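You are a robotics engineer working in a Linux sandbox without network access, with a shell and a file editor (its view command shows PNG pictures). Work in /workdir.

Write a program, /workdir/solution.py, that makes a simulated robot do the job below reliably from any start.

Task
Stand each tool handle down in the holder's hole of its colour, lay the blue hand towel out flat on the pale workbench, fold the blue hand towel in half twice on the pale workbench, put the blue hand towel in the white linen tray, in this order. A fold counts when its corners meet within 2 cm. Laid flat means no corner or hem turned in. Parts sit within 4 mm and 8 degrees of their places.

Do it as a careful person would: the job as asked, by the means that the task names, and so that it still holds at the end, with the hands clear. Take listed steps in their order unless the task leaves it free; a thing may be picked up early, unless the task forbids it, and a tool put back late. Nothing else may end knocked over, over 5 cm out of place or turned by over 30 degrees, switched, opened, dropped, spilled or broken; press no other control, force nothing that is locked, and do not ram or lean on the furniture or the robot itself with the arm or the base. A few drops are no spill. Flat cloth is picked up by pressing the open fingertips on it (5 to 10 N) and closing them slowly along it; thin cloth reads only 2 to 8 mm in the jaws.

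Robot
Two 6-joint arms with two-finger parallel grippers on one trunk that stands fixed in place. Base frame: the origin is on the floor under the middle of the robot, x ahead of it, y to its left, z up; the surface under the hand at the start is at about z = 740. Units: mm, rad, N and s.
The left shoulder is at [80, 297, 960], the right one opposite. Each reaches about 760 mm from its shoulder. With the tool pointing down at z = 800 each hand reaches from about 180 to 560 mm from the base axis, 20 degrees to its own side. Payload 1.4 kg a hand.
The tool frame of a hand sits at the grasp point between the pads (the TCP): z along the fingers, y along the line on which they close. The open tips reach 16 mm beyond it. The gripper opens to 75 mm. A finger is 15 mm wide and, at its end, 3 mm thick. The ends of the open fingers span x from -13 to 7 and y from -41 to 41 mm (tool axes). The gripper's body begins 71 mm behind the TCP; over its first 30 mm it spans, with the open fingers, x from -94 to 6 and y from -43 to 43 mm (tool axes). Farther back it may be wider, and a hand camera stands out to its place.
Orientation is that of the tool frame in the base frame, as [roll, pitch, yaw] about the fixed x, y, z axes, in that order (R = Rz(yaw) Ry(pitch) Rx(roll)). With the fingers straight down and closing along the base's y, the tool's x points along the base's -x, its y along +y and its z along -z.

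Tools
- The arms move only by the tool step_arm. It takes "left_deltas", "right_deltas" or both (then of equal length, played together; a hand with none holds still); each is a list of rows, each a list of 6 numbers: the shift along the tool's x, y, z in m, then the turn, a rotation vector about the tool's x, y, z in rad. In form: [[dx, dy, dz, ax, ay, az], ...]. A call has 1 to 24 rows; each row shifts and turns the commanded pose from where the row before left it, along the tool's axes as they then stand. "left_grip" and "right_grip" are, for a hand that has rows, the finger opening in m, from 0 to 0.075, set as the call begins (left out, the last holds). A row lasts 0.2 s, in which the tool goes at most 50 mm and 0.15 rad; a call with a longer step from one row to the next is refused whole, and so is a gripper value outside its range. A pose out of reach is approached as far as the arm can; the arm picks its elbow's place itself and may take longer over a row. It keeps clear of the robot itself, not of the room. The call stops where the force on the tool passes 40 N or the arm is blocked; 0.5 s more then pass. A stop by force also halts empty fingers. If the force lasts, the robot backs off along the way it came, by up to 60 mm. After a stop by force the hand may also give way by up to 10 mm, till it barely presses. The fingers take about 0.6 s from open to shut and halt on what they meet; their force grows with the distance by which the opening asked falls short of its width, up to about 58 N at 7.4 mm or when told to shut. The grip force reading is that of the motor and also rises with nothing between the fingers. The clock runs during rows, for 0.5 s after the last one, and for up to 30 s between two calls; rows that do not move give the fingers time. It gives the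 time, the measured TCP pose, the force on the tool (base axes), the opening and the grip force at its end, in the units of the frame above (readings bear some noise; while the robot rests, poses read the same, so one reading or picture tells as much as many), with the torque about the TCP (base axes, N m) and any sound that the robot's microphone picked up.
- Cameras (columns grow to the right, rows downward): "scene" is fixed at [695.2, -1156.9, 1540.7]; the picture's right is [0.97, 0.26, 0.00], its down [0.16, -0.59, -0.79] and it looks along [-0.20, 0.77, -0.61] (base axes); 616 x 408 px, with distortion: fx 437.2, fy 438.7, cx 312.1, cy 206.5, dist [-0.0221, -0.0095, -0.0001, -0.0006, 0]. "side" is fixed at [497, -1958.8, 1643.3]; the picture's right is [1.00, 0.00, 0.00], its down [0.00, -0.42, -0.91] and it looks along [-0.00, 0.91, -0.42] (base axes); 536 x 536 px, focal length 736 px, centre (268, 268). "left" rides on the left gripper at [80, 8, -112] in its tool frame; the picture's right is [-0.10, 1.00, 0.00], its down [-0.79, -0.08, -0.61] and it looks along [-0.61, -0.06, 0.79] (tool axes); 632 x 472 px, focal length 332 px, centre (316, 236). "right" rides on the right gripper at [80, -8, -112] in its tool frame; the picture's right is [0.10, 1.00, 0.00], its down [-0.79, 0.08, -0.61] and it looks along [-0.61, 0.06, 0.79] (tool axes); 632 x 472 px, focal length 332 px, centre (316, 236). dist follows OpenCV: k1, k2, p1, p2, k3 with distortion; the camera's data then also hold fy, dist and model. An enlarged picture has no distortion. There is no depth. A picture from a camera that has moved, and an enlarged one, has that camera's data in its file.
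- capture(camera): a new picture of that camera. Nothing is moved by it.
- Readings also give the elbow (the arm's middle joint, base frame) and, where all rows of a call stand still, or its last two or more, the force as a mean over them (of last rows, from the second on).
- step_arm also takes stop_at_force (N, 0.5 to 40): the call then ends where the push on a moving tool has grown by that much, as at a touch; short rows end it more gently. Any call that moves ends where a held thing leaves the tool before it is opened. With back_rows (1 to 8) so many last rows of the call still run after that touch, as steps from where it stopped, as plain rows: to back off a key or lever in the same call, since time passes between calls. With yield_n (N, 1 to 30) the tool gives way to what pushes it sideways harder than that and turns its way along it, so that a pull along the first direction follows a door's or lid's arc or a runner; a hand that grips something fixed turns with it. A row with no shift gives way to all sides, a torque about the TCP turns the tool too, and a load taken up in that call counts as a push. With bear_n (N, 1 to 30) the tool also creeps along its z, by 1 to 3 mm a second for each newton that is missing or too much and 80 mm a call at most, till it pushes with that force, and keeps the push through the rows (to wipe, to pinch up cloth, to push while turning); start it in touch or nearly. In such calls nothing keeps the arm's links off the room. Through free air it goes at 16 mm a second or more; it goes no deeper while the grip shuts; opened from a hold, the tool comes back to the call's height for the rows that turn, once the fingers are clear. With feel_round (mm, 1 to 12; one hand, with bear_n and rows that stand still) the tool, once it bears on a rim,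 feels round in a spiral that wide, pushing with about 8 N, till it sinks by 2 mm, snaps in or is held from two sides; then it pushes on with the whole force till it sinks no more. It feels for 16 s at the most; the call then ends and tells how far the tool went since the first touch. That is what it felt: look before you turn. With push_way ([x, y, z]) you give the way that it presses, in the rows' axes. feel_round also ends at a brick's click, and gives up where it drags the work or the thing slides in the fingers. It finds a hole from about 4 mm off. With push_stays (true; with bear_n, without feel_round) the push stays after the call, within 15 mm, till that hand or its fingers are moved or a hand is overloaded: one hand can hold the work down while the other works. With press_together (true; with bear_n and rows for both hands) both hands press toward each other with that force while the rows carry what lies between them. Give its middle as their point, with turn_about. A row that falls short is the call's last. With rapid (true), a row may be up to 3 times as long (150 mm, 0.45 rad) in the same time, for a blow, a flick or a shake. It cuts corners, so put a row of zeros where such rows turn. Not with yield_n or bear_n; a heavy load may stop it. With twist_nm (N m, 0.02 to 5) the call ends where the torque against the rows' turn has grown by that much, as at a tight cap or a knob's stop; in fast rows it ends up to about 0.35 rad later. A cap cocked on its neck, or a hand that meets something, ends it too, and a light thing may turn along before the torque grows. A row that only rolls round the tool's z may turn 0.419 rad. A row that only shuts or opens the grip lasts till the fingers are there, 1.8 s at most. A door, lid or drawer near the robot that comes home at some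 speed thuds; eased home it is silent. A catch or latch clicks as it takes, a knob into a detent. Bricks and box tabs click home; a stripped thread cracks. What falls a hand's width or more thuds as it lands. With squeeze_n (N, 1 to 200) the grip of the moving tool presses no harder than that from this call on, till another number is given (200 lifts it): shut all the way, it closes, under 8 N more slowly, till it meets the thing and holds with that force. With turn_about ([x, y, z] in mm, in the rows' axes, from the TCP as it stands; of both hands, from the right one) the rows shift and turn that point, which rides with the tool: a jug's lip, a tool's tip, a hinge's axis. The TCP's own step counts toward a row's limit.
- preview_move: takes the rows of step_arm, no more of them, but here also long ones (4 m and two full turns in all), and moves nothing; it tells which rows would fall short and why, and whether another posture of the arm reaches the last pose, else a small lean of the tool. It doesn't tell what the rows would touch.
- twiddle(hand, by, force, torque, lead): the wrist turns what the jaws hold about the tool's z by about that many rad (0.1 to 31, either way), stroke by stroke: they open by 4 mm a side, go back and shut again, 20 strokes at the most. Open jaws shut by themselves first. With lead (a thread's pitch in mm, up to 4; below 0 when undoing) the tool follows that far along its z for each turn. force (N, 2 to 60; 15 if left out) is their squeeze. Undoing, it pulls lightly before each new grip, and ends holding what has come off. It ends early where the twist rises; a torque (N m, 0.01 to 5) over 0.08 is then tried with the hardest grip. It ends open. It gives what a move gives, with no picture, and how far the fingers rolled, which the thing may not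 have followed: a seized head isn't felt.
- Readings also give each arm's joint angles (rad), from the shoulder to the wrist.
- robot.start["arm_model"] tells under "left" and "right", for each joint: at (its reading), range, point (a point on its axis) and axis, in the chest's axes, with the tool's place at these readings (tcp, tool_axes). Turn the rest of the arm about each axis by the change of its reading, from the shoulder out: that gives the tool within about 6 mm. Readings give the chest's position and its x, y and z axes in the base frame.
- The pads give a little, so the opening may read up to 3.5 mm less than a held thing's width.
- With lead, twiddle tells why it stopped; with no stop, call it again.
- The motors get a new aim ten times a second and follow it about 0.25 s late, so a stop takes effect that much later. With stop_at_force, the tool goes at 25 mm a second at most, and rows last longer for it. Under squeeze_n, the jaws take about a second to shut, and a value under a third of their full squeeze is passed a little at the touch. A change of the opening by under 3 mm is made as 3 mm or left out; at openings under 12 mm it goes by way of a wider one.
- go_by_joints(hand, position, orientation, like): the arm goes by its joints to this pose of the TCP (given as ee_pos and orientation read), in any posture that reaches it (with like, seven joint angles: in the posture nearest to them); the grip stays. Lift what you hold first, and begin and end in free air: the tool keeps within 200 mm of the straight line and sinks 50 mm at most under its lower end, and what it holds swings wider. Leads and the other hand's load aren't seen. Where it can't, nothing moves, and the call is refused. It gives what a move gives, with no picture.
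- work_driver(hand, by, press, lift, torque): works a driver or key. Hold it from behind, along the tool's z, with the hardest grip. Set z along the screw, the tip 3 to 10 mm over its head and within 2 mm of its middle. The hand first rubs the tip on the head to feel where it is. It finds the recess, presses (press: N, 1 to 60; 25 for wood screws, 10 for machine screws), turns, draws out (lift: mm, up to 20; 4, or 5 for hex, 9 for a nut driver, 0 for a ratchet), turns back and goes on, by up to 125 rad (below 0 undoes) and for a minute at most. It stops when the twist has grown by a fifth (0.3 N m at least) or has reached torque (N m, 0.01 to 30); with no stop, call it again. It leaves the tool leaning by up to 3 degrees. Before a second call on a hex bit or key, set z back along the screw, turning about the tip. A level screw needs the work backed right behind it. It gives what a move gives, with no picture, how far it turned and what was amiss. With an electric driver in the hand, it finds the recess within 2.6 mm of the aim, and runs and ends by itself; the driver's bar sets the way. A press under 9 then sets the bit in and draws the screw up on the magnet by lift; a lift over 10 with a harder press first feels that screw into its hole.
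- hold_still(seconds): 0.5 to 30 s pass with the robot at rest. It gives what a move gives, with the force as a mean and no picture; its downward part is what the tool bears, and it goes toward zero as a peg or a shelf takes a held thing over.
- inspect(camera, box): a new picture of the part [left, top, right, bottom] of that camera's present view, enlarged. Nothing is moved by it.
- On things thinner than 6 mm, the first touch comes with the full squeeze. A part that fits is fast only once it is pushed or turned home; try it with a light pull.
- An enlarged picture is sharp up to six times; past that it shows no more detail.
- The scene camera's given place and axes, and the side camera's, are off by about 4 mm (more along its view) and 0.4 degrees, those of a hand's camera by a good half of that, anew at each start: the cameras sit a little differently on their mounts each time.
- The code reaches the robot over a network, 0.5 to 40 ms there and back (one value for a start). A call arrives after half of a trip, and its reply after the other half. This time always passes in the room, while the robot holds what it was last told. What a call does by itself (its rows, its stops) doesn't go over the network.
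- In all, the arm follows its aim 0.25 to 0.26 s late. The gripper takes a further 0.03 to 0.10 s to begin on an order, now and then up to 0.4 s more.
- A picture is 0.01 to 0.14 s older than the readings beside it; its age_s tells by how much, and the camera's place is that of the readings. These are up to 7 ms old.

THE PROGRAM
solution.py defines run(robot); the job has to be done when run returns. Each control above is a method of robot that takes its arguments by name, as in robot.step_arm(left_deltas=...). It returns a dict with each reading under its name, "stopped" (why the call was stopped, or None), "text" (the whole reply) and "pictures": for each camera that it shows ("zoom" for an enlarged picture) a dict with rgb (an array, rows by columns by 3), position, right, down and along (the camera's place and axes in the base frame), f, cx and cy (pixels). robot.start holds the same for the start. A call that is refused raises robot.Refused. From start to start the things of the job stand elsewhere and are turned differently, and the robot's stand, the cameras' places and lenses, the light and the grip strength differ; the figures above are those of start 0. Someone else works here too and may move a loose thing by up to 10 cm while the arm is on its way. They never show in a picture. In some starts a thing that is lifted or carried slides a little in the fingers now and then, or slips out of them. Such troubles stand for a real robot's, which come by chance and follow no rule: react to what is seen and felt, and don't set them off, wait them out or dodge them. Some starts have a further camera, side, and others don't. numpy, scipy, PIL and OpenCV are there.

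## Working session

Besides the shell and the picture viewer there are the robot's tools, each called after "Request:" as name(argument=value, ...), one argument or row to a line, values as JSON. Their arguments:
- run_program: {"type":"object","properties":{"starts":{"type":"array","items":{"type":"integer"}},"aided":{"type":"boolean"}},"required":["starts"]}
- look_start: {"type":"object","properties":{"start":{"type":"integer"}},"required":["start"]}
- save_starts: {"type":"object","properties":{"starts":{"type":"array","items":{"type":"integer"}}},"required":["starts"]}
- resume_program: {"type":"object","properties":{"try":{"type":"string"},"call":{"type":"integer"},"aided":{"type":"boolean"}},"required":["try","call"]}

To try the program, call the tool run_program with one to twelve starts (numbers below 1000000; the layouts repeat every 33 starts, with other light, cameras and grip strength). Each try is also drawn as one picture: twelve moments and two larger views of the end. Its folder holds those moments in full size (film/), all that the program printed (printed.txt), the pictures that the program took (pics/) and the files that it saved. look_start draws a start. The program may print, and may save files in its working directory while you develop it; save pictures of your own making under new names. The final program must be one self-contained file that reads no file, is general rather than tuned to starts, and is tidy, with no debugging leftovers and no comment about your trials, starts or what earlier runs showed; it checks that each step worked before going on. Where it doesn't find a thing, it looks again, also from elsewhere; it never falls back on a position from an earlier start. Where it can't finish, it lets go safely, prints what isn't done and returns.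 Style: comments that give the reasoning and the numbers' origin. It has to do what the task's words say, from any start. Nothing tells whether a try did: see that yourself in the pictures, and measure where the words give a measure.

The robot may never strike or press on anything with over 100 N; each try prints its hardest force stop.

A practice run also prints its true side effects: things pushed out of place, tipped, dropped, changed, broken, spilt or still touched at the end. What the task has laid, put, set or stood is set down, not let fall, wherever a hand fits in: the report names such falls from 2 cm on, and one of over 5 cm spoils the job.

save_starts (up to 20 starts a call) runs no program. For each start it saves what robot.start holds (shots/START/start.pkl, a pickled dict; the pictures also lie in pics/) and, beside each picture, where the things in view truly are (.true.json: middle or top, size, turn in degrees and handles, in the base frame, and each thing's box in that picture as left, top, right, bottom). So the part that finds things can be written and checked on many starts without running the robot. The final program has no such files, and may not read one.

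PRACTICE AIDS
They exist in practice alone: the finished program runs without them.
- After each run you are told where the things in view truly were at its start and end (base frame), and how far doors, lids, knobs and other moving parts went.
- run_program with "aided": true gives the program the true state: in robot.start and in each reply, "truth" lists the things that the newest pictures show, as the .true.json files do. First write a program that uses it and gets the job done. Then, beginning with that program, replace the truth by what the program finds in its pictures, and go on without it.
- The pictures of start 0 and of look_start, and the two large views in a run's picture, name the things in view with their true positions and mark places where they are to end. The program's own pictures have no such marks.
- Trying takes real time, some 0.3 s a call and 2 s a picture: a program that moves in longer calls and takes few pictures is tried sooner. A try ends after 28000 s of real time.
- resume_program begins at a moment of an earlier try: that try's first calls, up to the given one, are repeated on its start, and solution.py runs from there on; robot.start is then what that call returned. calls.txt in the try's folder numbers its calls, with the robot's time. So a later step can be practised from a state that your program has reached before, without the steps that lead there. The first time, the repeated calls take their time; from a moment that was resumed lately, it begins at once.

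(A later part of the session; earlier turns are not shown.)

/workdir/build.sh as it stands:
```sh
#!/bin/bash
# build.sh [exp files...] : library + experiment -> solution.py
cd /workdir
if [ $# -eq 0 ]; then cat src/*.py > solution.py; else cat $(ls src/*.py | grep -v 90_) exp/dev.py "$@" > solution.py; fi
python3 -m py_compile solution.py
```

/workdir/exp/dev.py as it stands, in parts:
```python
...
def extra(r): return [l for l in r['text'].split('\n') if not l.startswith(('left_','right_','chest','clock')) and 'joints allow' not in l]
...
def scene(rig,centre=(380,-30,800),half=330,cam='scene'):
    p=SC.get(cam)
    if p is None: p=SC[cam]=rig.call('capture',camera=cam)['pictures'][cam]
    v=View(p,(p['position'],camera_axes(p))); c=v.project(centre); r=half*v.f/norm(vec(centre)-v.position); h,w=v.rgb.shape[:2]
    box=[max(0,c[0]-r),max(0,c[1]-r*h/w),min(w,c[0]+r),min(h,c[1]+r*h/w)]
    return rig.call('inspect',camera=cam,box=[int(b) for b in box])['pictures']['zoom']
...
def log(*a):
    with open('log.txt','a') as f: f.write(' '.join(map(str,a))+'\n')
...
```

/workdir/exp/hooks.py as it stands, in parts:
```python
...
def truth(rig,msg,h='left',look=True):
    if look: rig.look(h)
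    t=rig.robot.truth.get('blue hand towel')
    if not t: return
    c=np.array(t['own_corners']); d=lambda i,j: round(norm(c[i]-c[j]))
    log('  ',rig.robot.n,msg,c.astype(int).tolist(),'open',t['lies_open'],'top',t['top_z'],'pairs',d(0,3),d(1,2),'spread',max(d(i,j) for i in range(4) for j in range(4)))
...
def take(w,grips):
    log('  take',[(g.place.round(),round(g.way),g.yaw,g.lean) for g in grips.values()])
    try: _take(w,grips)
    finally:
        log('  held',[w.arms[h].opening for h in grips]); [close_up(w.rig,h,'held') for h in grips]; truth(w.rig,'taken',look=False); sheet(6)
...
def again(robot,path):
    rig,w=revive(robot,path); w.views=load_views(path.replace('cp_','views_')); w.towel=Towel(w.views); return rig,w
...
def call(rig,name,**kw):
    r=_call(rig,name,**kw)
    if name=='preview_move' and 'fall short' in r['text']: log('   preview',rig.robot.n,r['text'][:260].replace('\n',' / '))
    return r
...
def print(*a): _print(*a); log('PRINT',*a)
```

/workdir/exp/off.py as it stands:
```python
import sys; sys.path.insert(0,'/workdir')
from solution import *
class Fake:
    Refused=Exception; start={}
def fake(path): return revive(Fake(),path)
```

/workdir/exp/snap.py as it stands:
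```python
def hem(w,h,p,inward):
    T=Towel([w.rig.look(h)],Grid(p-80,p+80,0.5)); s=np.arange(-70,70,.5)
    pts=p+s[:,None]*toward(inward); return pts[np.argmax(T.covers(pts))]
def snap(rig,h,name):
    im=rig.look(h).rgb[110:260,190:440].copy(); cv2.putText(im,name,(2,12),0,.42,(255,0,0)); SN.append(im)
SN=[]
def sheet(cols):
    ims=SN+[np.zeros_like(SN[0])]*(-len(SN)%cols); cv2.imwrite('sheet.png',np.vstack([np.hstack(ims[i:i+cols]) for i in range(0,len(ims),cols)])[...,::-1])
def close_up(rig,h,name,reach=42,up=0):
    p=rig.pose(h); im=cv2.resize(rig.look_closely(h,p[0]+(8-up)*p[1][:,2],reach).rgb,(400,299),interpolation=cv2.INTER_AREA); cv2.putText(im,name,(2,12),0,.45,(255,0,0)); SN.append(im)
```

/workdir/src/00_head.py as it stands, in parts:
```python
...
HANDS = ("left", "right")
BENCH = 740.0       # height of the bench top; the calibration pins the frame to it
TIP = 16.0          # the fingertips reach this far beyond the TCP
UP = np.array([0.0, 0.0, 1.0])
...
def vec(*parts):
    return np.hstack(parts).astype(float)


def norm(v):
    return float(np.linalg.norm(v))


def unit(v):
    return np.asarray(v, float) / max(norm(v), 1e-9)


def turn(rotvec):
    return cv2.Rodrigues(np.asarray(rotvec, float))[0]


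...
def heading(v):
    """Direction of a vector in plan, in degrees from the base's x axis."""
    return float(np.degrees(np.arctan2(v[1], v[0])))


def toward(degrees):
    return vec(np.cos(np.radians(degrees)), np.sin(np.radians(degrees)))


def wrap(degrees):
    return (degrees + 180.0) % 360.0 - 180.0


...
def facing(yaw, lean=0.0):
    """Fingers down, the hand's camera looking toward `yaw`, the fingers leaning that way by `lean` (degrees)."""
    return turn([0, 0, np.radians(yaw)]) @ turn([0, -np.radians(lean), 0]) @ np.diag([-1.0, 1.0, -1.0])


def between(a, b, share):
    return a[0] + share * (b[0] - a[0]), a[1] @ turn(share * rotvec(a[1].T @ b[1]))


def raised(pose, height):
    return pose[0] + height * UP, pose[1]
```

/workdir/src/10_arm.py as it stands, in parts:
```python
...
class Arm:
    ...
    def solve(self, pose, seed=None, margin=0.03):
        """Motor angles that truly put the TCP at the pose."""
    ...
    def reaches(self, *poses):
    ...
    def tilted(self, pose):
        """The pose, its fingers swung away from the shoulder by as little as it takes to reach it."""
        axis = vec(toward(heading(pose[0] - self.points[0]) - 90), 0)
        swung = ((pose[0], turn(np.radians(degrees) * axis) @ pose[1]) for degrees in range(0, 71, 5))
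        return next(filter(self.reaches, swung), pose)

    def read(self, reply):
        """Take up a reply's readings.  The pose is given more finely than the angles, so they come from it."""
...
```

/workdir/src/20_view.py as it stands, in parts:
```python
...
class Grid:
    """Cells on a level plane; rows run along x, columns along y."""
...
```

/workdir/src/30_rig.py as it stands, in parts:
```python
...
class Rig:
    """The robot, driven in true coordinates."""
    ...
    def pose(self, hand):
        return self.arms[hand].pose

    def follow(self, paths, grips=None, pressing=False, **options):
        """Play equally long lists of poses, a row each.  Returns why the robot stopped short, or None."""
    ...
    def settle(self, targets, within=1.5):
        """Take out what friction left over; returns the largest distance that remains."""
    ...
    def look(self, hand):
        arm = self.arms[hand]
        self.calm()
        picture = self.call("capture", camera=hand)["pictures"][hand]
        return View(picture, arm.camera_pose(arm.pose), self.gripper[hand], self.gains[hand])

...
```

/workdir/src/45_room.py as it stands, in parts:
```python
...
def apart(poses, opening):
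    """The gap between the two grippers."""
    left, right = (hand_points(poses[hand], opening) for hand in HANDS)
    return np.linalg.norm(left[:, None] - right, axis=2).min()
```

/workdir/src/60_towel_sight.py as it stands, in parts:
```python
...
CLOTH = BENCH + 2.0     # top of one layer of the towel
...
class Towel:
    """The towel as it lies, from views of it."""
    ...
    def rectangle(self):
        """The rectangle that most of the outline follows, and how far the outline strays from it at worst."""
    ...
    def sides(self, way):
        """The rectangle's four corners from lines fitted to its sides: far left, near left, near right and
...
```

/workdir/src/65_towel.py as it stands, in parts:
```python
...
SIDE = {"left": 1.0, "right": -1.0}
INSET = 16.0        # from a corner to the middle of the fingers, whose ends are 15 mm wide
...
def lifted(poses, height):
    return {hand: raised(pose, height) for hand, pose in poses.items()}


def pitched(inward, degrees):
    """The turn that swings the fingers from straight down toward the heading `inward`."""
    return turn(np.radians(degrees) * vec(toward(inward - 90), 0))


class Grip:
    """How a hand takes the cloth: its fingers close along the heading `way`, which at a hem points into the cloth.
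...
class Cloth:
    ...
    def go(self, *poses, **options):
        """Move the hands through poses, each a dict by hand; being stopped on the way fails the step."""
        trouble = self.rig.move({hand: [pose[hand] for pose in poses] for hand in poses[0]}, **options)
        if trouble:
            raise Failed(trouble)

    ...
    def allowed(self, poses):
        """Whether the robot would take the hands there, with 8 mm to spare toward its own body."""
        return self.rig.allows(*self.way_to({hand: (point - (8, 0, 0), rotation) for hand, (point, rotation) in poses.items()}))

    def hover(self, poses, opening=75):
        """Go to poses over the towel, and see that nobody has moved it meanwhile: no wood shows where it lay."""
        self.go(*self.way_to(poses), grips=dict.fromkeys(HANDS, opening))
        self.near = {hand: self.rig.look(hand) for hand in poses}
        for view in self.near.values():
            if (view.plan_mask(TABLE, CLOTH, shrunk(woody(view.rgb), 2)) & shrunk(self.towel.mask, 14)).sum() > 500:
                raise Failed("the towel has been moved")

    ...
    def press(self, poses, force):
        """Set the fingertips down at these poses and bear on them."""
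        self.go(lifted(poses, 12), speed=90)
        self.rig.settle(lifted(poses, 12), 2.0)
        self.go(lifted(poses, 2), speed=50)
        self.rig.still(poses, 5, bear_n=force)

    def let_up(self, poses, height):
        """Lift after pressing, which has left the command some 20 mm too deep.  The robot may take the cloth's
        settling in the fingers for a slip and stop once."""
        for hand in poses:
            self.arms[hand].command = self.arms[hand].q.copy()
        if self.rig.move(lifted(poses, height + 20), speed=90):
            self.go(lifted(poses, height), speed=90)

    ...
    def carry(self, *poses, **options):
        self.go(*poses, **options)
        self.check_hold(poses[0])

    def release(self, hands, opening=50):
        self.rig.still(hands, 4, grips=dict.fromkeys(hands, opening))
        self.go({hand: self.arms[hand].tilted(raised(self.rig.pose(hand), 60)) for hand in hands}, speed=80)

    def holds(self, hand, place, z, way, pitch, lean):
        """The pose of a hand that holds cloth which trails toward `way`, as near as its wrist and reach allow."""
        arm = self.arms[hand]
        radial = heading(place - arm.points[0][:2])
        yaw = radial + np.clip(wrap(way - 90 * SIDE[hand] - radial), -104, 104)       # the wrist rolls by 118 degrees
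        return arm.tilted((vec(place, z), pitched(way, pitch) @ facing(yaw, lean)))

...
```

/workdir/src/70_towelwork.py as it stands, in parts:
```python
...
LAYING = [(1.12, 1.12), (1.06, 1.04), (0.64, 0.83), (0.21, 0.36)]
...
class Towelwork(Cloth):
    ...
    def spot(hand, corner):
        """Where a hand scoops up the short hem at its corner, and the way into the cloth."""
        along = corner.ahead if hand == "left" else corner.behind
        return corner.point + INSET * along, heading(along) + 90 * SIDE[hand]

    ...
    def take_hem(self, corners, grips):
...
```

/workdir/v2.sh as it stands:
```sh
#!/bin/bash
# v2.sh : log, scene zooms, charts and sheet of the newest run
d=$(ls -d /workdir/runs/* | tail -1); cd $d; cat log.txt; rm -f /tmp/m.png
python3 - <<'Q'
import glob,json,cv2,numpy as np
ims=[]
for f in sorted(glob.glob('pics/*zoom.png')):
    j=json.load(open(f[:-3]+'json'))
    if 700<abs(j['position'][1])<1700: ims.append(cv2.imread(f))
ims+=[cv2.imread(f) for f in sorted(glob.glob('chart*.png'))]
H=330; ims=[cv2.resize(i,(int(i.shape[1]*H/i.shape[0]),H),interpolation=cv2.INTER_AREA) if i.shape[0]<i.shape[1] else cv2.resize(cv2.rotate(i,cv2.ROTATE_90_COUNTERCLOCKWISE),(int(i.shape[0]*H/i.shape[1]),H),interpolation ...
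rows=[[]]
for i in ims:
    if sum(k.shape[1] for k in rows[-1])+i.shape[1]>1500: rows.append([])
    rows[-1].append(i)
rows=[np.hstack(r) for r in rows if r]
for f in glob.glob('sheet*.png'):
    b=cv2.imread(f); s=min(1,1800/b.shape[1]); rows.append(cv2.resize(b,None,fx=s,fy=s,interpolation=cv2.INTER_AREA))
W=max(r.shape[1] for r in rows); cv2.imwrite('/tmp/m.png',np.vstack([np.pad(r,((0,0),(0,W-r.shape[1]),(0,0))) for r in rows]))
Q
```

View /tmp/m.png

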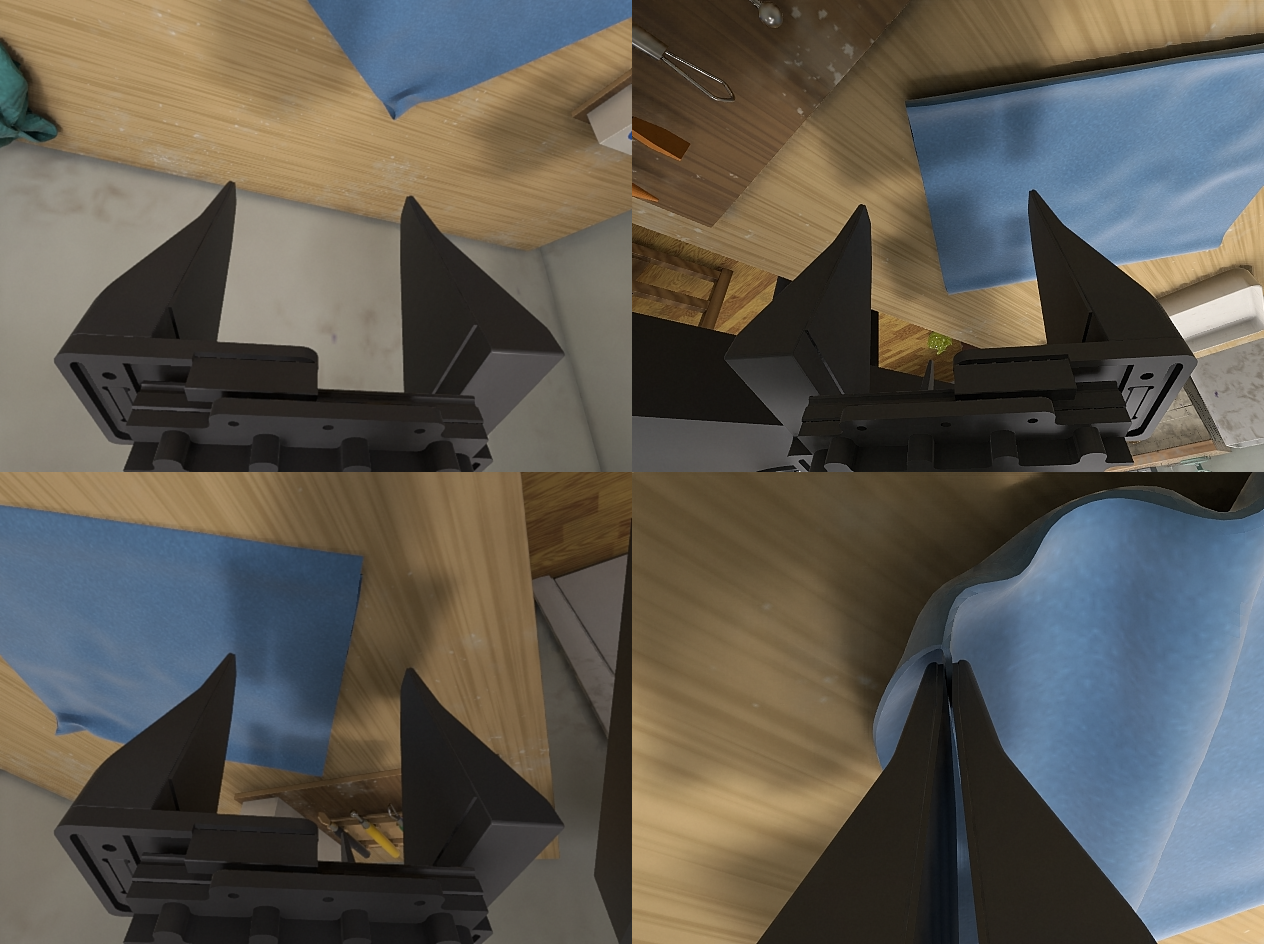

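```bash
cd /workdir && cat > exp/t57.py <<'Q'
def uv(rig,msg,way=55):
    rig.look('right'); t=rig.robot.truth['blue hand towel']; c=np.array(t['own_corners'])[:,:2]
    A=np.array([toward(way),toward(way-90)])
    log('  ',rig.robot.n,msg,'uv',(c@A.T).round().astype(int).tolist(),'top-bottom',((c[3]-c[0])@A.T).round(),((c[2]-c[1])@A.T).round(),'top',t['top_z'])
def rub(w,h,p,d,force,yaw,opening=16):
    rig=w.rig; R=facing(yaw,0)
    first,last=({h:(vec(q,CLOTH+2)-TIP*R[:,2],R)} for q in (p,p+d))
    w.go(lifted(first,30),grips={h:opening})
    w.press(first,force)
    rig.follow({h:[between(first[h],last[h],(k+1)/3) for k in range(3)]},pressing=True,bear_n=force)
    log('      went',rig.pose(h)[0]-first[h][0])
    w.let_up({h:rig.pose(h)},30)
def main(robot):
    rig,w=again(robot,'094_start337/cp_06'); T=w.towel
    fl,nl,nr,fr=T.sides(T.rectangle()[0].yaw); left,right=(fl+nl)/2,(fr+nr)/2; across=unit(left-right); lying=heading(across)-90
    w.hover({'left':(vec(left-40*across,820),facing(lying-90)),'right':(vec(right-120*across,880),facing(lying+70,20))},16); uv(rig,'start')
    rub(w,'left',left-40*across,18*across,2,lying-90); uv(rig,'2N')
    rub(w,'left',left-40*across,18*across,8,lying-90,50); uv(rig,'8N'); 
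    SN.append(cv2.resize(rig.look('right').rgb,(400,299),interpolation=cv2.INTER_AREA)); close_up(rig,'left','x',70); sheet(4)
Q
./build.sh exp/snap.py exp/hooks.py exp/t57.py
```

```text
(no output)
```

Request:
resume_program(
  try="094_start337",
  call=175,
  aided=true,
)

```text
start 337: the program ran to its end; ended at 234 s after 24 calls; force stops 0; side effects: none; picture: runs/102_start337/film.png
truly, at the start (base frame, mm): clay tool holder middle [512.0, 340.0, 771.0], turned -90.0 degrees; red round brush middle [252.0, 345.0, 767.0], turned 135.0 degrees; blue flat brush middle [297.0, 346.0, 767.0], turned 135.0 degrees; green loop tool middle [342.0, 343.0, 767.0], turned 134.0 degrees; yellow ball tool middle [387.0, 345.0, 767.0], turned 139.0 degrees; black paddle tool middle [432.0, 344.0, 767.0], turned 137.0 degrees; blue hand towel middle [371.0, -58.0, 757.0], its own corners [[438.0, -35.0, 741.0], [466.0, -121.0, 789.0], [339.0, -173.0, 741.0], [176.0, 19.0, 734.0]], 35% lying open; pale workbench top [532.0, -50.0, 740.0], turned -90.0 degrees; kit tray top [376.0, -347.0, 744.0], turned -90.0 degrees; tool rest middle [342.0, 374.0, 757.0], turned -90.0 degrees; tool board middle [387.0, 340.0, 744.0], turned -90.0 degrees; white linen tray middle [376.0, -347.0, 755.0], turned -90.0 degrees
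truly, at the end (base frame, mm): clay tool holder middle [512.0, 340.0, 771.0], turned -90.0 degrees; red round brush middle [252.0, 345.0, 767.0], turned 135.0 degrees; blue flat brush middle [297.0, 346.0, 767.0], turned 135.0 degrees; green loop tool middle [342.0, 343.0, 767.0], turned 134.0 degrees; yellow ball tool middle [387.0, 345.0, 767.0], turned 139.0 degrees; black paddle tool middle [432.0, 344.0, 767.0], turned 137.0 degrees; blue hand towel middle [466.0, 39.0, 742.0], its own corners [[283.0, 39.0, 743.0], [517.0, -133.0, 741.0], [511.0, -144.0, 741.0], [278.0, 31.0, 741.0]], 50% lying open; pale workbench top [532.0, -50.0, 740.0], turned -90.0 degrees; kit tray top [376.0, -347.0, 744.0], turned -90.0 degrees; white linen tray middle [376.0, -347.0, 755.0], turned -90.0 degrees; tool board middle [387.0, 340.0, 744.0], turned -90.0 degrees; tool rest middle [342.0, 374.0, 757.0], turned -90.0 degrees
```

```bash
cd /workdir && ./v2.sh
```

```text
   180 start uv [[166, 207], [173, 502], [161, 505], [157, 208]] top-bottom [-9.  0.] [-12.   4.] top 763.0
      went [13.2 11.7 -2.7]
   188 2N uv [[184, 208], [182, 499], [170, 501], [173, 209]] top-bottom [-10.   1.] [-12.   2.] top 763.0
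      went [ 8.9  5.5 -3.8]
   197 8N uv [[194, 209], [188, 500], [175, 501], [185, 210]] top-bottom [-9.  0.] [-12.   1.] top 763.0
```

```bash
cd /workdir && cat > exp/t58.py <<'Q'
def pinch(ops): return [(-o/2,o,0) for o in ops]
NARROW=pinch((37,25,14,0))
def uv(rig,msg,way,look=True):
    if look: rig.look('right')
    t=rig.robot.truth['blue hand towel']; c=np.array(t['own_corners'])
    A=np.array([vec(toward(way),0),vec(toward(way-90),0),UP]); d=lambda i,j: ((c[i]-c[j])@A.T).round().astype(int).tolist()
    log('  ',rig.robot.n,msg,'uvz',(c@A.T).round().astype(int).tolist(),'3-0',d(3,0),'2-1',d(2,1),'top',t['top_z'],'spread',round(max(norm(a-b) for a in c for b in c)))
def fold4(w,towel,stages,insets,middle,way,forward,shifts=(0,0),leans=(8,8),extra=3,path=None,pics=True):
    rig=w.rig; leans=dict(zip(HANDS,leans))
    far_left, near_left, near_right, far_right = towel.sides(towel.rectangle()[0].yaw)
    left, right = (far_left + near_left) / 2, (far_right + near_right) / 2
    half, across = (norm(far_left - near_left) + norm(far_right - near_right)) / 4, unit(left - right)
    lying, sign = heading(across) - 90, -1 if forward else 1
    left=left-insets[0]*across; right=right+insets[1]*across
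    centre = (left + right) / 2
    st2=stages if isinstance(stages,dict) else dict.fromkeys(HANDS,stages)
    grips={h:Grip(p+s*sign*toward(lying),lying,-90*SIDE[h],leans[h],st2[h]) for h,p,s in zip(HANDS,(left,right),shifts)}
    held=norm(grips['left'].pose()[0]-grips['right'].pose()[0])
    log('apart',round(apart({h:g.pose() for h,g in grips.items()},50)),'held',round(held),'half',round(half))
    def pair(c,z,way,pitch): return {h:w.holds(h,c+SIDE[h]*(held+extra)/2*toward(way+90),BENCH+z,way,pitch,leans[h]) for h in HANDS}
    def at(short, z, pitch): return pair(middle + sign * (short + 15 - half / 2) * toward(way), z, way, sign * pitch)
    def st(m): log('       ',[(rig.pose(h)[0].round(),round(np.degrees(np.arcsin(rig.pose(h)[1][:2,2]@toward(way))))) for h in HANDS],round(norm(rig.pose('left')[0]-rig.pose('right')[0])))
    w.hover({hand: raised(grip.pose(), 60) for hand, grip in grips.items()}, st2['left'][0][1]); uv(rig,'before',lying,False)
    w.take(grips); uv(rig,'taken',lying,False)
    w.carry(*[pair(centre, z, lying, pitch) for z, pitch in ((0.7 * half, 5), (half + 36, 20))], at(LAYING[0][0] * half, half + 34, 5), speed=120)
    rig.call("hold_still", seconds=1.5); uv(rig,'hanging',way); st('hang')
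    w.carry(*[at(*p) for p in path] if path else [at(short * half, z * half, 10) for short, z in LAYING[1:]]+[at(15, 50, 10), at(0, 35, 10)], speed=110); uv(rig,'down',way); st('down')
    w.release(HANDS); uv(rig,'released',way); SN.append(cv2.resize(rig.look('right').rgb,(400,299),interpolation=cv2.INTER_AREA)); sheet(6)
Q
cat > exp/t59.py <<'Q'
def main(robot):
    rig,w=again(robot,'094_start330/cp_04')
    fold4(w,w.towel,NARROW,(14,14),vec(430,-65),56,True,(5,9))
Q
./build.sh exp/snap.py exp/hooks.py exp/t58.py exp/t59.py
```

```text
(no output)
```

Request:
resume_program(
  try="094_start330",
  call=110,
  aided=true,
)

```text
start 330: the program ran to its end; ended at 194 s after 28 calls; force stops 0; side effects: none; picture: runs/103_start330/film.png
truly, at the start (base frame, mm): clay tool holder middle [562.0, 240.0, 771.0], turned -90.0 degrees; red round brush middle [302.0, 245.0, 767.0], turned 135.0 degrees; blue flat brush middle [347.0, 246.0, 767.0], turned 135.0 degrees; green loop tool middle [392.0, 243.0, 767.0], turned 134.0 degrees; yellow ball tool middle [437.0, 245.0, 767.0], turned 139.0 degrees; black paddle tool middle [482.0, 244.0, 767.0], turned 137.0 degrees; blue hand towel middle [421.0, -159.0, 757.0], its own corners [[488.0, -135.0, 741.0], [516.0, -221.0, 789.0], [389.0, -273.0, 741.0], [226.0, -81.0, 734.0]], 35% lying open; pale workbench top [582.0, -150.0, 740.0], turned -90.0 degrees; kit tray top [469.0, -439.0, 744.0], turned -109.0 degrees; tool rest middle [392.0, 274.0, 757.0], turned -90.0 degrees; tool board middle [437.0, 240.0, 744.0], turned -90.0 degrees
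truly, at the end (base frame, mm): clay tool holder middle [562.0, 240.0, 771.0], turned -90.0 degrees; red round brush middle [302.0, 245.0, 767.0], turned 135.0 degrees; blue flat brush middle [347.0, 246.0, 767.0], turned 135.0 degrees; green loop tool middle [392.0, 243.0, 767.0], turned 134.0 degrees; yellow ball tool middle [437.0, 245.0, 767.0], turned 139.0 degrees; black paddle tool middle [482.0, 244.0, 767.0], turned 137.0 degrees; blue hand towel middle [449.0, -64.0, 742.0], its own corners [[256.0, -72.0, 741.0], [496.0, -238.0, 741.0], [529.0, -236.0, 741.0], [270.0, -91.0, 741.0]], 52% lying open; pale workbench top [582.0, -150.0, 740.0], turned -90.0 degrees; kit tray top [469.0, -439.0, 744.0], turned -109.0 degrees; tool board middle [437.0, 240.0, 744.0], turned -90.0 degrees; tool rest middle [392.0, 274.0, 757.0], turned -90.0 degrees; white linen tray middle [469.0, -439.0, 755.0], turned -109.0 degrees
```

```bash
cd /workdir && ./v2.sh
```

```text
apart 94 held 268 half 236
   114 before uvz [[717, -94, 741], [720, 198, 741], [246, 204, 741], [245, -93, 741]] 3-0 [-472, 2, 0] 2-1 [-474, 6, 0] top 746.0 spread 557
  take [(array([464.,  65.]), -1, -90.0, 8), (array([ 457., -198.]), -1, 90.0, 8)]
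  held [2.1, 2.2]
   127 taken [[690, 96, 741], [703, -196, 741], [267, -213, 741], [265, 85, 741]] open 0.92 top 760.0 pairs 425 436 spread 524
   127 taken uvz [[689, -103, 741], [705, 189, 741], [269, 210, 741], [264, -88, 741]] 3-0 [-425, 15, 0] 2-1 [-436, 21, 0] top 760.0 spread 524
   130 hanging uvz [[21, 239, 778], [40, 519, 751], [26, 550, 781], [28, 254, 777]] 3-0 [6, 15, -1] 2-1 [-14, 31, 30] top 1010.0 spread 311
        [(array([ 229., -121., 1015.]), -9), (array([ 444., -274., 1006.]), 5)] 264
   133 down uvz [[81, 252, 741], [80, 544, 741], [100, 571, 741], [74, 274, 741]] 3-0 [-7, 22, 0] 2-1 [20, 26, 0] top 767.0 spread 319
        [(array([374.,  92., 773.]), -11), (array([596., -56., 769.]), 17)] 267
   137 released uvz [[83, 252, 741], [80, 544, 741], [100, 571, 741], [76, 275, 741]] 3-0 [-8, 22, 0] 2-1 [20, 26, 0] top 756.0 spread 318
```

View /tmp/m.png

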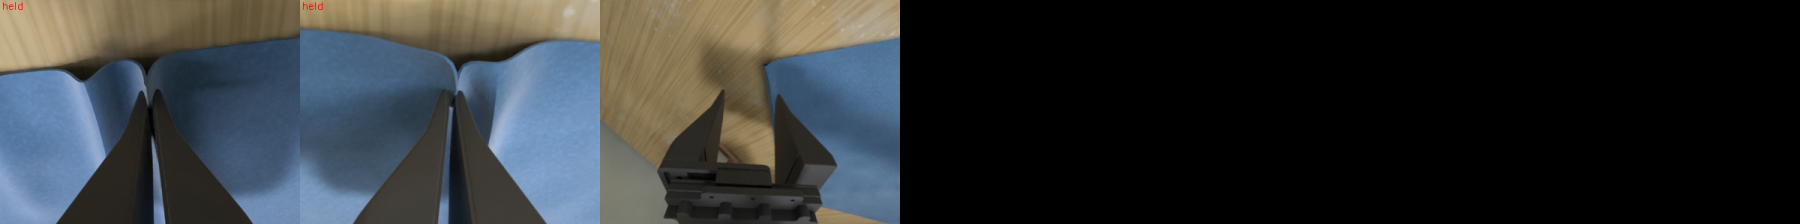

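```bash
cd /workdir && cat > exp/feas5.py <<'Q'
exec(open('/workdir/exp/off.py').read())
rig,w=fake('094_start330/cp_04')
print(rig.arms['left'].limits.round(2).tolist(), rig.arms['left'].points.round().tolist())
def tilt(p): return round(np.degrees(np.arccos(-p[1][2,2])))
for way in (0,30,45,56):
  for mid in ((330,-60),(380,-80),(420,-80),(460,-60)):
    out=[]
    for s,z in ((0,475),(0,440),(110,340),(230,225),(240,170),(120,170),(23,41)):
        P=w.pair(vec(mid)+s*toward(way),BENCH+z,way,0,262)
        out.append('/'.join(str(tilt(P[h])) if rig.arms[h].reaches(P[h]) else 'X' for h in HANDS)+'(%d)'%apart(P,0))
    print(way,mid,out)
Q
python3 exp/feas5.py
```

```text
[[-2.58, 3.02], [-1.54, 2.06], [0.03, 3.05], [-1.54, 1.54], [0.03, 3.11], [-2.06, 2.06]] [[60.0, 300.0, 919.0], [78.0, 291.0, 960.0], [112.0, 274.0, 1221.0], [338.0, 163.0, 1218.0], [373.0, 146.0, 1143.0], [337.0, 163.0, 1108.0]]
0 (330, -60) ['41/44(127)', '36/34(120)', '25/19(102)', '24/18(99)', '20/14(96)', '8/8(88)', '8/8(88)']
0 (380, -80) ['45/43(125)', '40/33(119)', '30/23(105)', '34/27(103)', '34/23(103)', '11/8(90)', '8/8(88)']
0 (420, -80) ['50/43(123)', '40/38(117)', '34/28(106)', '44/32(106)', '39/32(104)', '20/10(96)', '8/8(88)']
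0 (460, -60) ['49/43(118)', '44/38(115)', '39/33(107)', '48/42(106)', '48/42(106)', '24/18(99)', '8/8(88)']
30 (330, -60) ['43/39(131)', '38/35(123)', '17/25(97)', '8/30(86)', '8/25(87)', '8/9(87)', '8/8(88)']
30 (380, -80) ['43/39(124)', '38/34(118)', '22/29(98)', '12/39(85)', '8/35(82)', '8/12(87)', '8/8(88)']
30 (420, -80) ['48/44(127)', '38/39(114)', '27/34(101)', '22/44(92)', '17/44(87)', '8/15(86)', '8/8(87)']
30 (460, -60) ['47/49(121)', '42/39(119)', '27/44(97)', '26/59(92)', '21/54(90)', '8/25(84)', '8/8(88)']
45 (330, -60) ['43/39(123)', '38/34(115)', '13/24(89)', '8/34(79)', '8/29(81)', '8/8(84)', '8/8(84)']
45 (380, -80) ['43/44(117)', '38/34(111)', '18/34(85)', '8/39(76)', '8/39(76)', '8/15(79)', '8/8(83)']
45 (420, -80) ['48/44(122)', '38/39(107)', '23/39(86)', '8/49(73)', '8/49(73)', '8/20(76)', '8/8(83)']
45 (460, -60) ['48/53(115)', '43/44(113)', '23/49(84)', '13/63(67)', '8/63(64)', '8/29(76)', '8/8(80)']
56 (330, -60) ['42/39(112)', '37/34(106)', '13/29(78)', '8/34(76)', '8/34(76)', '8/11(79)', '8/8(81)']
56 (380, -80) ['48/44(115)', '38/39(99)', '18/34(77)', '8/44(67)', '8/39(71)', '8/15(74)', '8/8(79)']
56 (420, -80) ['48/49(110)', '38/44(94)', '18/39(76)', '8/49(63)', '8/49(63)', '8/24(66)', '8/8(78)']
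56 (460, -60) ['48/53(107)', '43/49(101)', '23/49(75)', '8/63(57)', '8/63(57)', '8/34(62)', '8/11(75)']
```

```bash
cd /workdir && cat > exp/t60.py <<'Q'
def holds2(w,hand,grip,place,z,way,pitch):
    arm=w.arms[hand]; radial=heading(place-arm.points[0][:2])
    yaw=radial+np.clip(wrap(way+grip.yaw-radial),-110,110)
    return arm.tilted((vec(place,BENCH+z),pitched(way,pitch)@facing(yaw,grip.lean)))
def zfold(w,towel,C,way,short=7,swerve=-14):
    rig=w.rig
    _,nl,nr,_=towel.sides(0)
    corners={h:min(towel.corners,key=lambda c:norm(c.point-p)) for h,p in zip(HANDS,(nl,nr))}
    grips={h:Grip(*w.spot(h,corners[h]),-90*SIDE[h]+s,8) for h,s in zip(HANDS,(0,swerve))}
    log('corners',nl,nr,'allowed',w.allowed({h:g.pose() for h,g in grips.items()}))
    held=norm(nl-nr)-2*INSET+4; hem=C-118*toward(way)
    def pair(c,z,way,pitch=0): return {h:holds2(w,h,grips[h],c+SIDE[h]*held/2*toward(way+90),z,way,pitch) for h in HANDS}
    def at(s,z,pitch=0): return pair(hem+s*toward(way),z,way,pitch)
    log('end allowed',w.allowed(at(25,41)))
    def st(m,look=True): uv(rig,m,way,look); log('       ',[(rig.pose(h)[0].round(),round(np.degrees(np.arccos(-rig.pose(h)[1][2,2])))) for h in HANDS],[rig.arms[h].opening for h in HANDS])
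    def pics(m,views):
        for v in views: im=cv2.resize(v.rgb,(400,299),interpolation=cv2.INTER_AREA); cv2.putText(im,m,(2,12),0,.45,(255,0,0)); SN.append(im)
        sheet(6)
    w.take_hem(corners,grips); mid=(nl+nr)/2
    w.carry(pair(mid+vec(70,0),160,0,5),pair(mid+vec(130,0),330,0,20),pair(mid+vec(160,0),485,0,30),at(0,485,10),speed=150)
    rig.call('hold_still',seconds=2); scene(rig,(420,-60,960),420); st('hang',False)
    w.carry(at(15,450),at(130,340),at(248,222),at(110,115),speed=120)
    views={h:rig.look(h) for h in HANDS}; pics('mid',views.values()); scene(rig,(420,-60,800),260); st('mid',False)
    found={}
    for h in HANDS:
        p=hem+SIDE[h]*147*toward(way+90)
        near=Towel([views[h]],Grid(p-70,p+70,0.5)); c=min(near.corners,key=lambda c:norm(c.point-p)); found[h]=c.point; log('    corner',h,c.point,'miss',c.point-p,'flaw',round(c.flaw,1))
    hem=(found['left']+found['right'])/2; way=heading(found['left']-found['right'])-90; log('    way',round(way,1),'width',round(norm(found['left']-found['right'])))
    w.carry(at(70+short,75,5),at(40+short,52,5),at(23+short,43,0),speed=100); rig.settle(at(23+short,43,0),2); st('down')
    w.release(HANDS); st('released'); pics('rel',[rig.look(h) for h in HANDS])
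Q
cat > exp/t61.py <<'Q'
def main(robot):
    rig,w=again(robot,'094_start330/cp_04')
    zfold(w,w.towel,vec(430,-65),56)
Q
./build.sh exp/snap.py exp/hooks.py exp/t58.py exp/t60.py exp/t61.py
```

```text
(no output)
```

Request:
resume_program(
  try="094_start330",
  call=110,
  aided=true,
)

```text
start 330: the program ran to its end; ended at 166 s after 18 calls; force stops 0; side effects: kit towel is still touched; picture: runs/104_start330/film.png
truly, at the start (base frame, mm): clay tool holder middle [562.0, 240.0, 771.0], turned -90.0 degrees; red round brush middle [302.0, 245.0, 767.0], turned 135.0 degrees; blue flat brush middle [347.0, 246.0, 767.0], turned 135.0 degrees; green loop tool middle [392.0, 243.0, 767.0], turned 134.0 degrees; yellow ball tool middle [437.0, 245.0, 767.0], turned 139.0 degrees; black paddle tool middle [482.0, 244.0, 767.0], turned 137.0 degrees; blue hand towel middle [421.0, -159.0, 757.0], its own corners [[488.0, -135.0, 741.0], [516.0, -221.0, 789.0], [389.0, -273.0, 741.0], [226.0, -81.0, 734.0]], 35% lying open; pale workbench top [582.0, -150.0, 740.0], turned -90.0 degrees; kit tray top [469.0, -439.0, 744.0], turned -109.0 degrees; tool rest middle [392.0, 274.0, 757.0], turned -90.0 degrees; tool board middle [437.0, 240.0, 744.0], turned -90.0 degrees
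truly, at the end (base frame, mm): clay tool holder middle [562.0, 240.0, 771.0], turned -90.0 degrees; red round brush middle [302.0, 245.0, 767.0], turned 135.0 degrees; blue flat brush middle [347.0, 246.0, 767.0], turned 135.0 degrees; green loop tool middle [392.0, 243.0, 767.0], turned 134.0 degrees; yellow ball tool middle [437.0, 245.0, 767.0], turned 139.0 degrees; black paddle tool middle [482.0, 244.0, 767.0], turned 137.0 degrees; blue hand towel middle [473.0, -62.0, 743.0], its own corners [[715.0, 77.0, 741.0], [700.0, -215.0, 741.0], [252.0, -197.0, 769.0], [248.0, 90.0, 741.0]], 96% lying open; pale workbench top [582.0, -150.0, 740.0], turned -90.0 degrees; kit tray top [469.0, -439.0, 744.0], turned -109.0 degrees; tool rest middle [392.0, 274.0, 757.0], turned -90.0 degrees; tool board middle [437.0, 240.0, 744.0], turned -90.0 degrees; white linen tray middle [469.0, -439.0, 755.0], turned -109.0 degrees
EXC Failed('the towel is not in the fingers') [('main', 1905), ('zfold', 1891), ('take_hem', 1467), ('take', 1823), ('take', 1380), ('check_hold', 1387)]
```

```bash
cd /workdir && ./v2.sh
```

```text
corners [233.8  84.4] [ 230.  -212.7] allowed True
end allowed True
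  take [(array([233.,  65.]), 0, -90.0, 8), (array([ 229., -193.]), 0, 76.0, 8)]
  held [0.0, 2.1]
   128 taken [[715, 77, 741], [700, -215, 741], [252, -197, 769], [248, 90, 741]] open 0.96 top 785.0 pairs 467 449 spread 545
PRINT EXC Failed('the towel is not in the fingers') [('main', 1905), ('zfold', 1891), ('take_hem', 1467), ('take', 1823), ('take', 1380), ('check_hold', 1387)]
```

View /tmp/m.png

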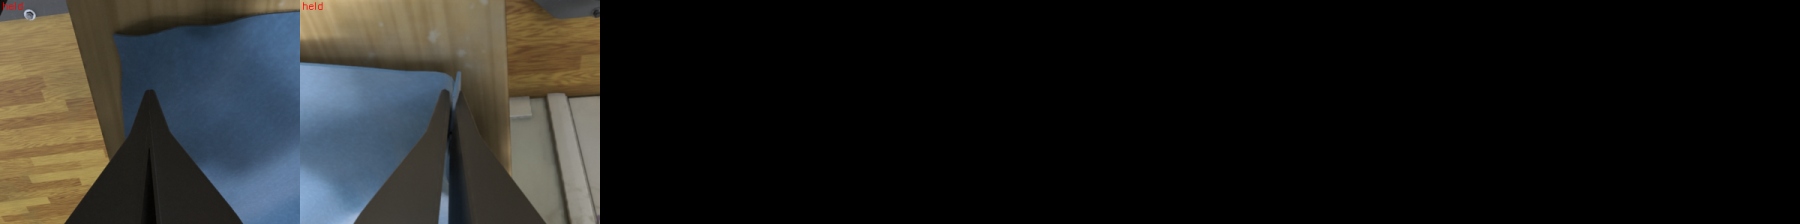

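```bash
cd /workdir && cat > exp/dbg_take.py <<'Q'
_c2=Rig.call; DBG=['left']
def c2(rig,name,**kw):
    r=_c2(rig,name,**kw)
    if name=='step_arm' and 'bear_n' in kw:
        log('      bear',[(rig.pose(h)[0],np.degrees(np.arcsin(rig.pose(h)[1][2,:2])),rig.arms[h].force,rig.arms[h].opening) for h in HANDS],[l[-150:] for l in extra(r)][:2])
        for h in DBG: close_up(rig,h,'b')
        sheet(6)
    return r
Rig.call=c2
Q
./build.sh exp/snap.py exp/hooks.py exp/dbg_take.py exp/t58.py exp/t60.py exp/t61.py
```

```text
(no output)
```

Request:
resume_program(
  try="094_start330",
  call=110,
  aided=true,
)

```text
start 330: the program ran to its end; ended at 166 s after 23 calls; force stops 0; side effects: kit towel is still touched; picture: runs/105_start330/film.png
truly, at the start (base frame, mm): clay tool holder middle [562.0, 240.0, 771.0], turned -90.0 degrees; red round brush middle [302.0, 245.0, 767.0], turned 135.0 degrees; blue flat brush middle [347.0, 246.0, 767.0], turned 135.0 degrees; green loop tool middle [392.0, 243.0, 767.0], turned 134.0 degrees; yellow ball tool middle [437.0, 245.0, 767.0], turned 139.0 degrees; black paddle tool middle [482.0, 244.0, 767.0], turned 137.0 degrees; blue hand towel middle [421.0, -159.0, 757.0], its own corners [[488.0, -135.0, 741.0], [516.0, -221.0, 789.0], [389.0, -273.0, 741.0], [226.0, -81.0, 734.0]], 35% lying open; pale workbench top [582.0, -150.0, 740.0], turned -90.0 degrees; kit tray top [469.0, -439.0, 744.0], turned -109.0 degrees; tool rest middle [392.0, 274.0, 757.0], turned -90.0 degrees; tool board middle [437.0, 240.0, 744.0], turned -90.0 degrees
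truly, at the end (base frame, mm): clay tool holder middle [562.0, 240.0, 771.0], turned -90.0 degrees; red round brush middle [302.0, 245.0, 767.0], turned 135.0 degrees; blue flat brush middle [347.0, 246.0, 767.0], turned 135.0 degrees; green loop tool middle [392.0, 243.0, 767.0], turned 134.0 degrees; yellow ball tool middle [437.0, 245.0, 767.0], turned 139.0 degrees; black paddle tool middle [482.0, 244.0, 767.0], turned 137.0 degrees; blue hand towel middle [468.0, -57.0, 744.0], its own corners [[705.0, 88.0, 741.0], [703.0, -205.0, 741.0], [257.0, -193.0, 770.0], [260.0, 89.0, 767.0]], 95% lying open; pale workbench top [582.0, -150.0, 740.0], turned -90.0 degrees; kit tray top [469.0, -439.0, 744.0], turned -109.0 degrees; tool rest middle [392.0, 274.0, 757.0], turned -90.0 degrees; tool board middle [437.0, 240.0, 744.0], turned -90.0 degrees; white linen tray middle [469.0, -439.0, 755.0], turned -109.0 degrees
EXC OutOfReach("the left hand can't reach [ 252.  -88. 1225.]") [('main', 1914), ('zfold', 1901), ('carry', 1390), ('go', 1264), ('move', 422), ('follow', 373), ('commands', 231), ('solve', 191)]
```

```bash
cd /workdir && ./v2.sh
```

```text
corners [233.8  84.4] [ 230.  -212.7] allowed True
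end allowed True
  take [(array([232.,  66.]), 0, -90.0, 8), (array([ 230., -193.]), 0, 76.0, 8)]
      bear [(array([245.2,  68.1, 758.8]), array([-7.8,  3.3]), array([-2.4,  2.1,  8.5]), 37.0), (array([ 239.7, -202.1,  761. ]), array([-8.5, -3.2]), array([-1.4, -2.3, 10.6]), 36.5)] []
      bear [(array([243.2,  68.4, 758.6]), array([-7.7,  2.8]), array([-3.1,  1.7, 11.2]), 25.1), (array([ 237. , -201.3,  760.3]), array([-8.1, -2.7]), array([-2.9, -1.1, 10.9]), 24.6)] []
      bear [(array([246.2,  68. , 758.4]), array([-7.7,  3.7]), array([-3.1,  3.5, 11.7]), 13.9), (array([ 240.2, -201.2,  760.2]), array([-7.1, -3.3]), array([-3.4, -2.1, 11.4]), 13.6)] []
      bear [(array([250. ,  66.7, 758.5]), array([-8.1,  4.2]), array([-3.6,  2.5, 11.4]), 2.2), (array([ 244.2, -198.9,  760.6]), array([-6.6, -3.7]), array([-2.1, -3.2,  9.4]), 2.1)] []
  held [2.2, 2.1]
   133 taken [[705, 88, 741], [703, -205, 741], [257, -193, 770], [260, 89, 767]] open 0.95 top 786.0 pairs 446 447 spread 532
PRINT EXC OutOfReach("the left hand can't reach [ 252.  -88. 1225.]") [('main', 1914), ('zfold', 1901), ('carry', 1390), ('go', 1264), ('move', 422), ('follow', 373), ('commands', 231), ('solve', 191)]
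```

View /tmp/m.png

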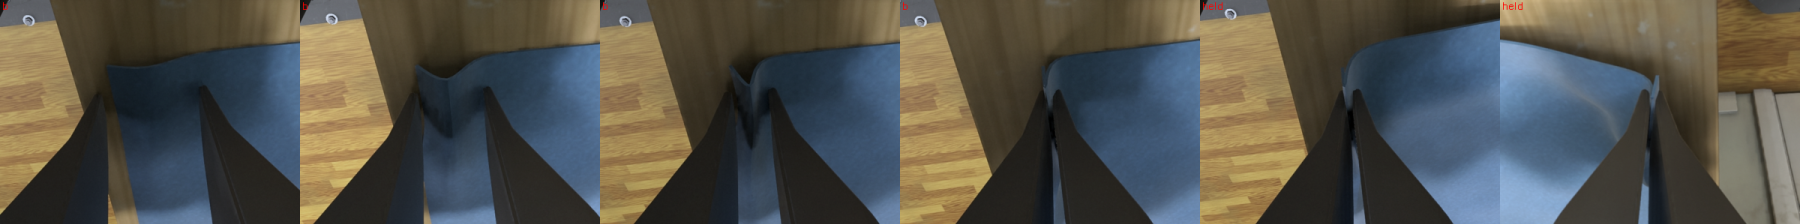

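```bash
cd /workdir && cat > exp/feas5.py <<'Q'
exec(open('/workdir/exp/off.py').read())
rig,w=fake('094_start330/cp_04')
def tilt(p): return round(np.degrees(np.arccos(-p[1][2,2])))
G={'left':Grip(0,0,-90,8),'right':Grip(0,0,76,8)}
for way,C in ((56,(430,-65)),(56,(430,20))):
    hem=vec(C)-118*toward(way)
    for s,z,pitch in ((0,485,10),(0,485,0),(0,470,0),(15,450,0),(130,340,0),(248,222,0),(110,115,0),(30,43,0)):
        P={h:holds2(w,h,G[h],hem+s*toward(way)+SIDE[h]*133*toward(way+90),z,way,pitch) for h in HANDS}
        print(s,z,pitch,[(P[h][0].round(),tilt(P[h]),rig.arms[h].solve(P[h],vec(0.4,0.4,1.6,1.0,1.57,0.2)).round(2).tolist()) if rig.arms[h].reaches(P[h]) else 'X' for h in HANDS])
a=rig.arms['left']
for deg in range(0,90,10):
    p=vec(252,-88,1225); R=turn(np.radians(deg)*vec(toward(heading(p-a.points[0])-90),0))@pitched(56,10)@facing(-34,8)
    try: print(deg,a.solve((p,R),vec(0.4,0.4,1.6,1.0,1.57,0.2),-5).round(2).tolist())
    except Exception as e: print(deg,e)
Q
python3 exp/feas5.py
```

```text
0 485 10 [(array([ 254.,  -88., 1225.]), 53, [1.17, 0.36, 0.53, 1.24, 1.85, 0.47]), (array([ 474., -237., 1225.]), 46, [0.14, 0.14, 0.95, 1.25, 1.26, -1.9])]
0 485 0 [(array([ 254.,  -88., 1225.]), 52, [1.09, 0.35, 0.56, 1.22, 1.64, 0.43]), (array([ 474., -237., 1225.]), 43, [0.21, 0.19, 0.87, 1.31, 1.44, -1.85])]
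0 470 0 [(array([ 254.,  -88., 1210.]), 52, [1.09, 0.25, 0.79, 1.09, 1.64, 0.43]), (array([ 474., -237., 1210.]), 38, [0.21, 0.26, 0.77, 1.42, 1.43, -1.85])]
15 450 0 [(array([ 262.,  -76., 1190.]), 47, [1.06, 0.27, 0.8, 1.15, 1.64, 0.4]), (array([ 483., -225., 1190.]), 38, [0.23, 0.22, 0.92, 1.3, 1.43, -1.85])]
130 340 0 [(array([ 326.,   19., 1080.]), 18, [0.81, 0.44, 0.85, 1.44, 1.61, 0.15]), (array([ 547., -129., 1080.]), 28, [0.37, 0.62, 0.72, 1.29, 1.41, -1.86])]
248 222 0 [(array([392., 117., 962.]), 8, [0.52, 0.44, 1.33, 1.14, 1.57, -0.14]), (array([613., -32., 962.]), 34, [0.48, 0.93, 0.7, 0.89, 1.41, -1.8])]
110 115 0 [(array([315.,   3., 855.]), 8, [0.86, 0.56, 1.58, 0.77, 1.62, 0.2]), (array([ 536., -146.,  855.]), 8, [0.34, 1.09, 0.65, 1.42, 1.39, -1.86])]
30 43 0 [(array([271., -64., 783.]), 8, [1.04, 0.78, 1.51, 0.62, 1.64, 0.37]), (array([ 491., -212.,  783.]), 8, [0.24, 0.85, 1.4, 0.91, 1.39, -1.85])]
0 485 10 [(array([ 254.,   -3., 1225.]), 50, [1.09, 0.11, 0.81, 1.29, 1.87, 0.39]), (array([ 474., -152., 1225.]), 47, [0.33, 0.2, 0.89, 1.22, 1.29, -1.89])]
0 485 0 [(array([ 254.,   -3., 1225.]), 47, [0.99, 0.13, 0.78, 1.31, 1.63, 0.33]), (array([ 474., -152., 1225.]), 43, [0.39, 0.29, 0.72, 1.35, 1.43, -1.86])]
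0 470 0 [(array([ 254.,   -3., 1210.]), 42, [0.99, 0.19, 0.71, 1.4, 1.63, 0.33]), (array([ 474., -152., 1210.]), 43, [0.39, 0.22, 0.9, 1.24, 1.43, -1.86])]
15 450 0 [(array([ 262.,    9., 1190.]), 38, [0.95, 0.2, 0.76, 1.43, 1.63, 0.29]), (array([ 483., -140., 1190.]), 38, [0.4, 0.34, 0.76, 1.35, 1.42, -1.86])]
130 340 0 [(array([ 326.,  104., 1080.]), 18, [0.64, 0.17, 1.21, 1.35, 1.59, -0.02]), (array([ 547.,  -44., 1080.]), 34, [0.51, 0.71, 0.61, 1.2, 1.41, -1.76])]
248 222 0 [(array([392., 202., 962.]), 8, [0.31, 0.3, 1.53, 1.09, 1.55, -0.35]), (array([613.,  53., 962.]), 44, [0.59, 0.98, 0.71, 0.64, 1.41, -1.69])]
110 115 0 [(array([315.,  88., 855.]), 8, [0.7, 0.35, 1.9, 0.66, 1.6, 0.04]), (array([536., -61., 855.]), 11, [0.49, 1.01, 0.81, 1.14, 1.39, -1.78])]
30 43 0 [(array([271.,  21., 783.]), 8, [0.92, 0.56, 1.92, 0.44, 1.62, 0.26]), (array([ 491., -127.,  783.]), 8, [0.41, 0.94, 1.22, 0.99, 1.39, -1.86])]
0 the left hand can't reach [ 246.  -92. 1224.]
10 the left hand can't reach [ 246.  -92. 1224.]
20 the left hand can't reach [ 246.  -92. 1224.]
30 the left hand can't reach [ 246.  -92. 1224.]
40 the left hand can't reach [ 246.  -92. 1224.]
50 [1.17, 0.36, 0.55, 1.24, 1.85, 0.48]
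60 [1.18, 0.07, 1.1, 0.8, 1.87, 0.47]
70 [1.18, -0.1, 1.43, 0.46, 1.88, 0.46]
80 [1.19, -0.22, 1.69, 0.13, 1.88, 0.45]
```

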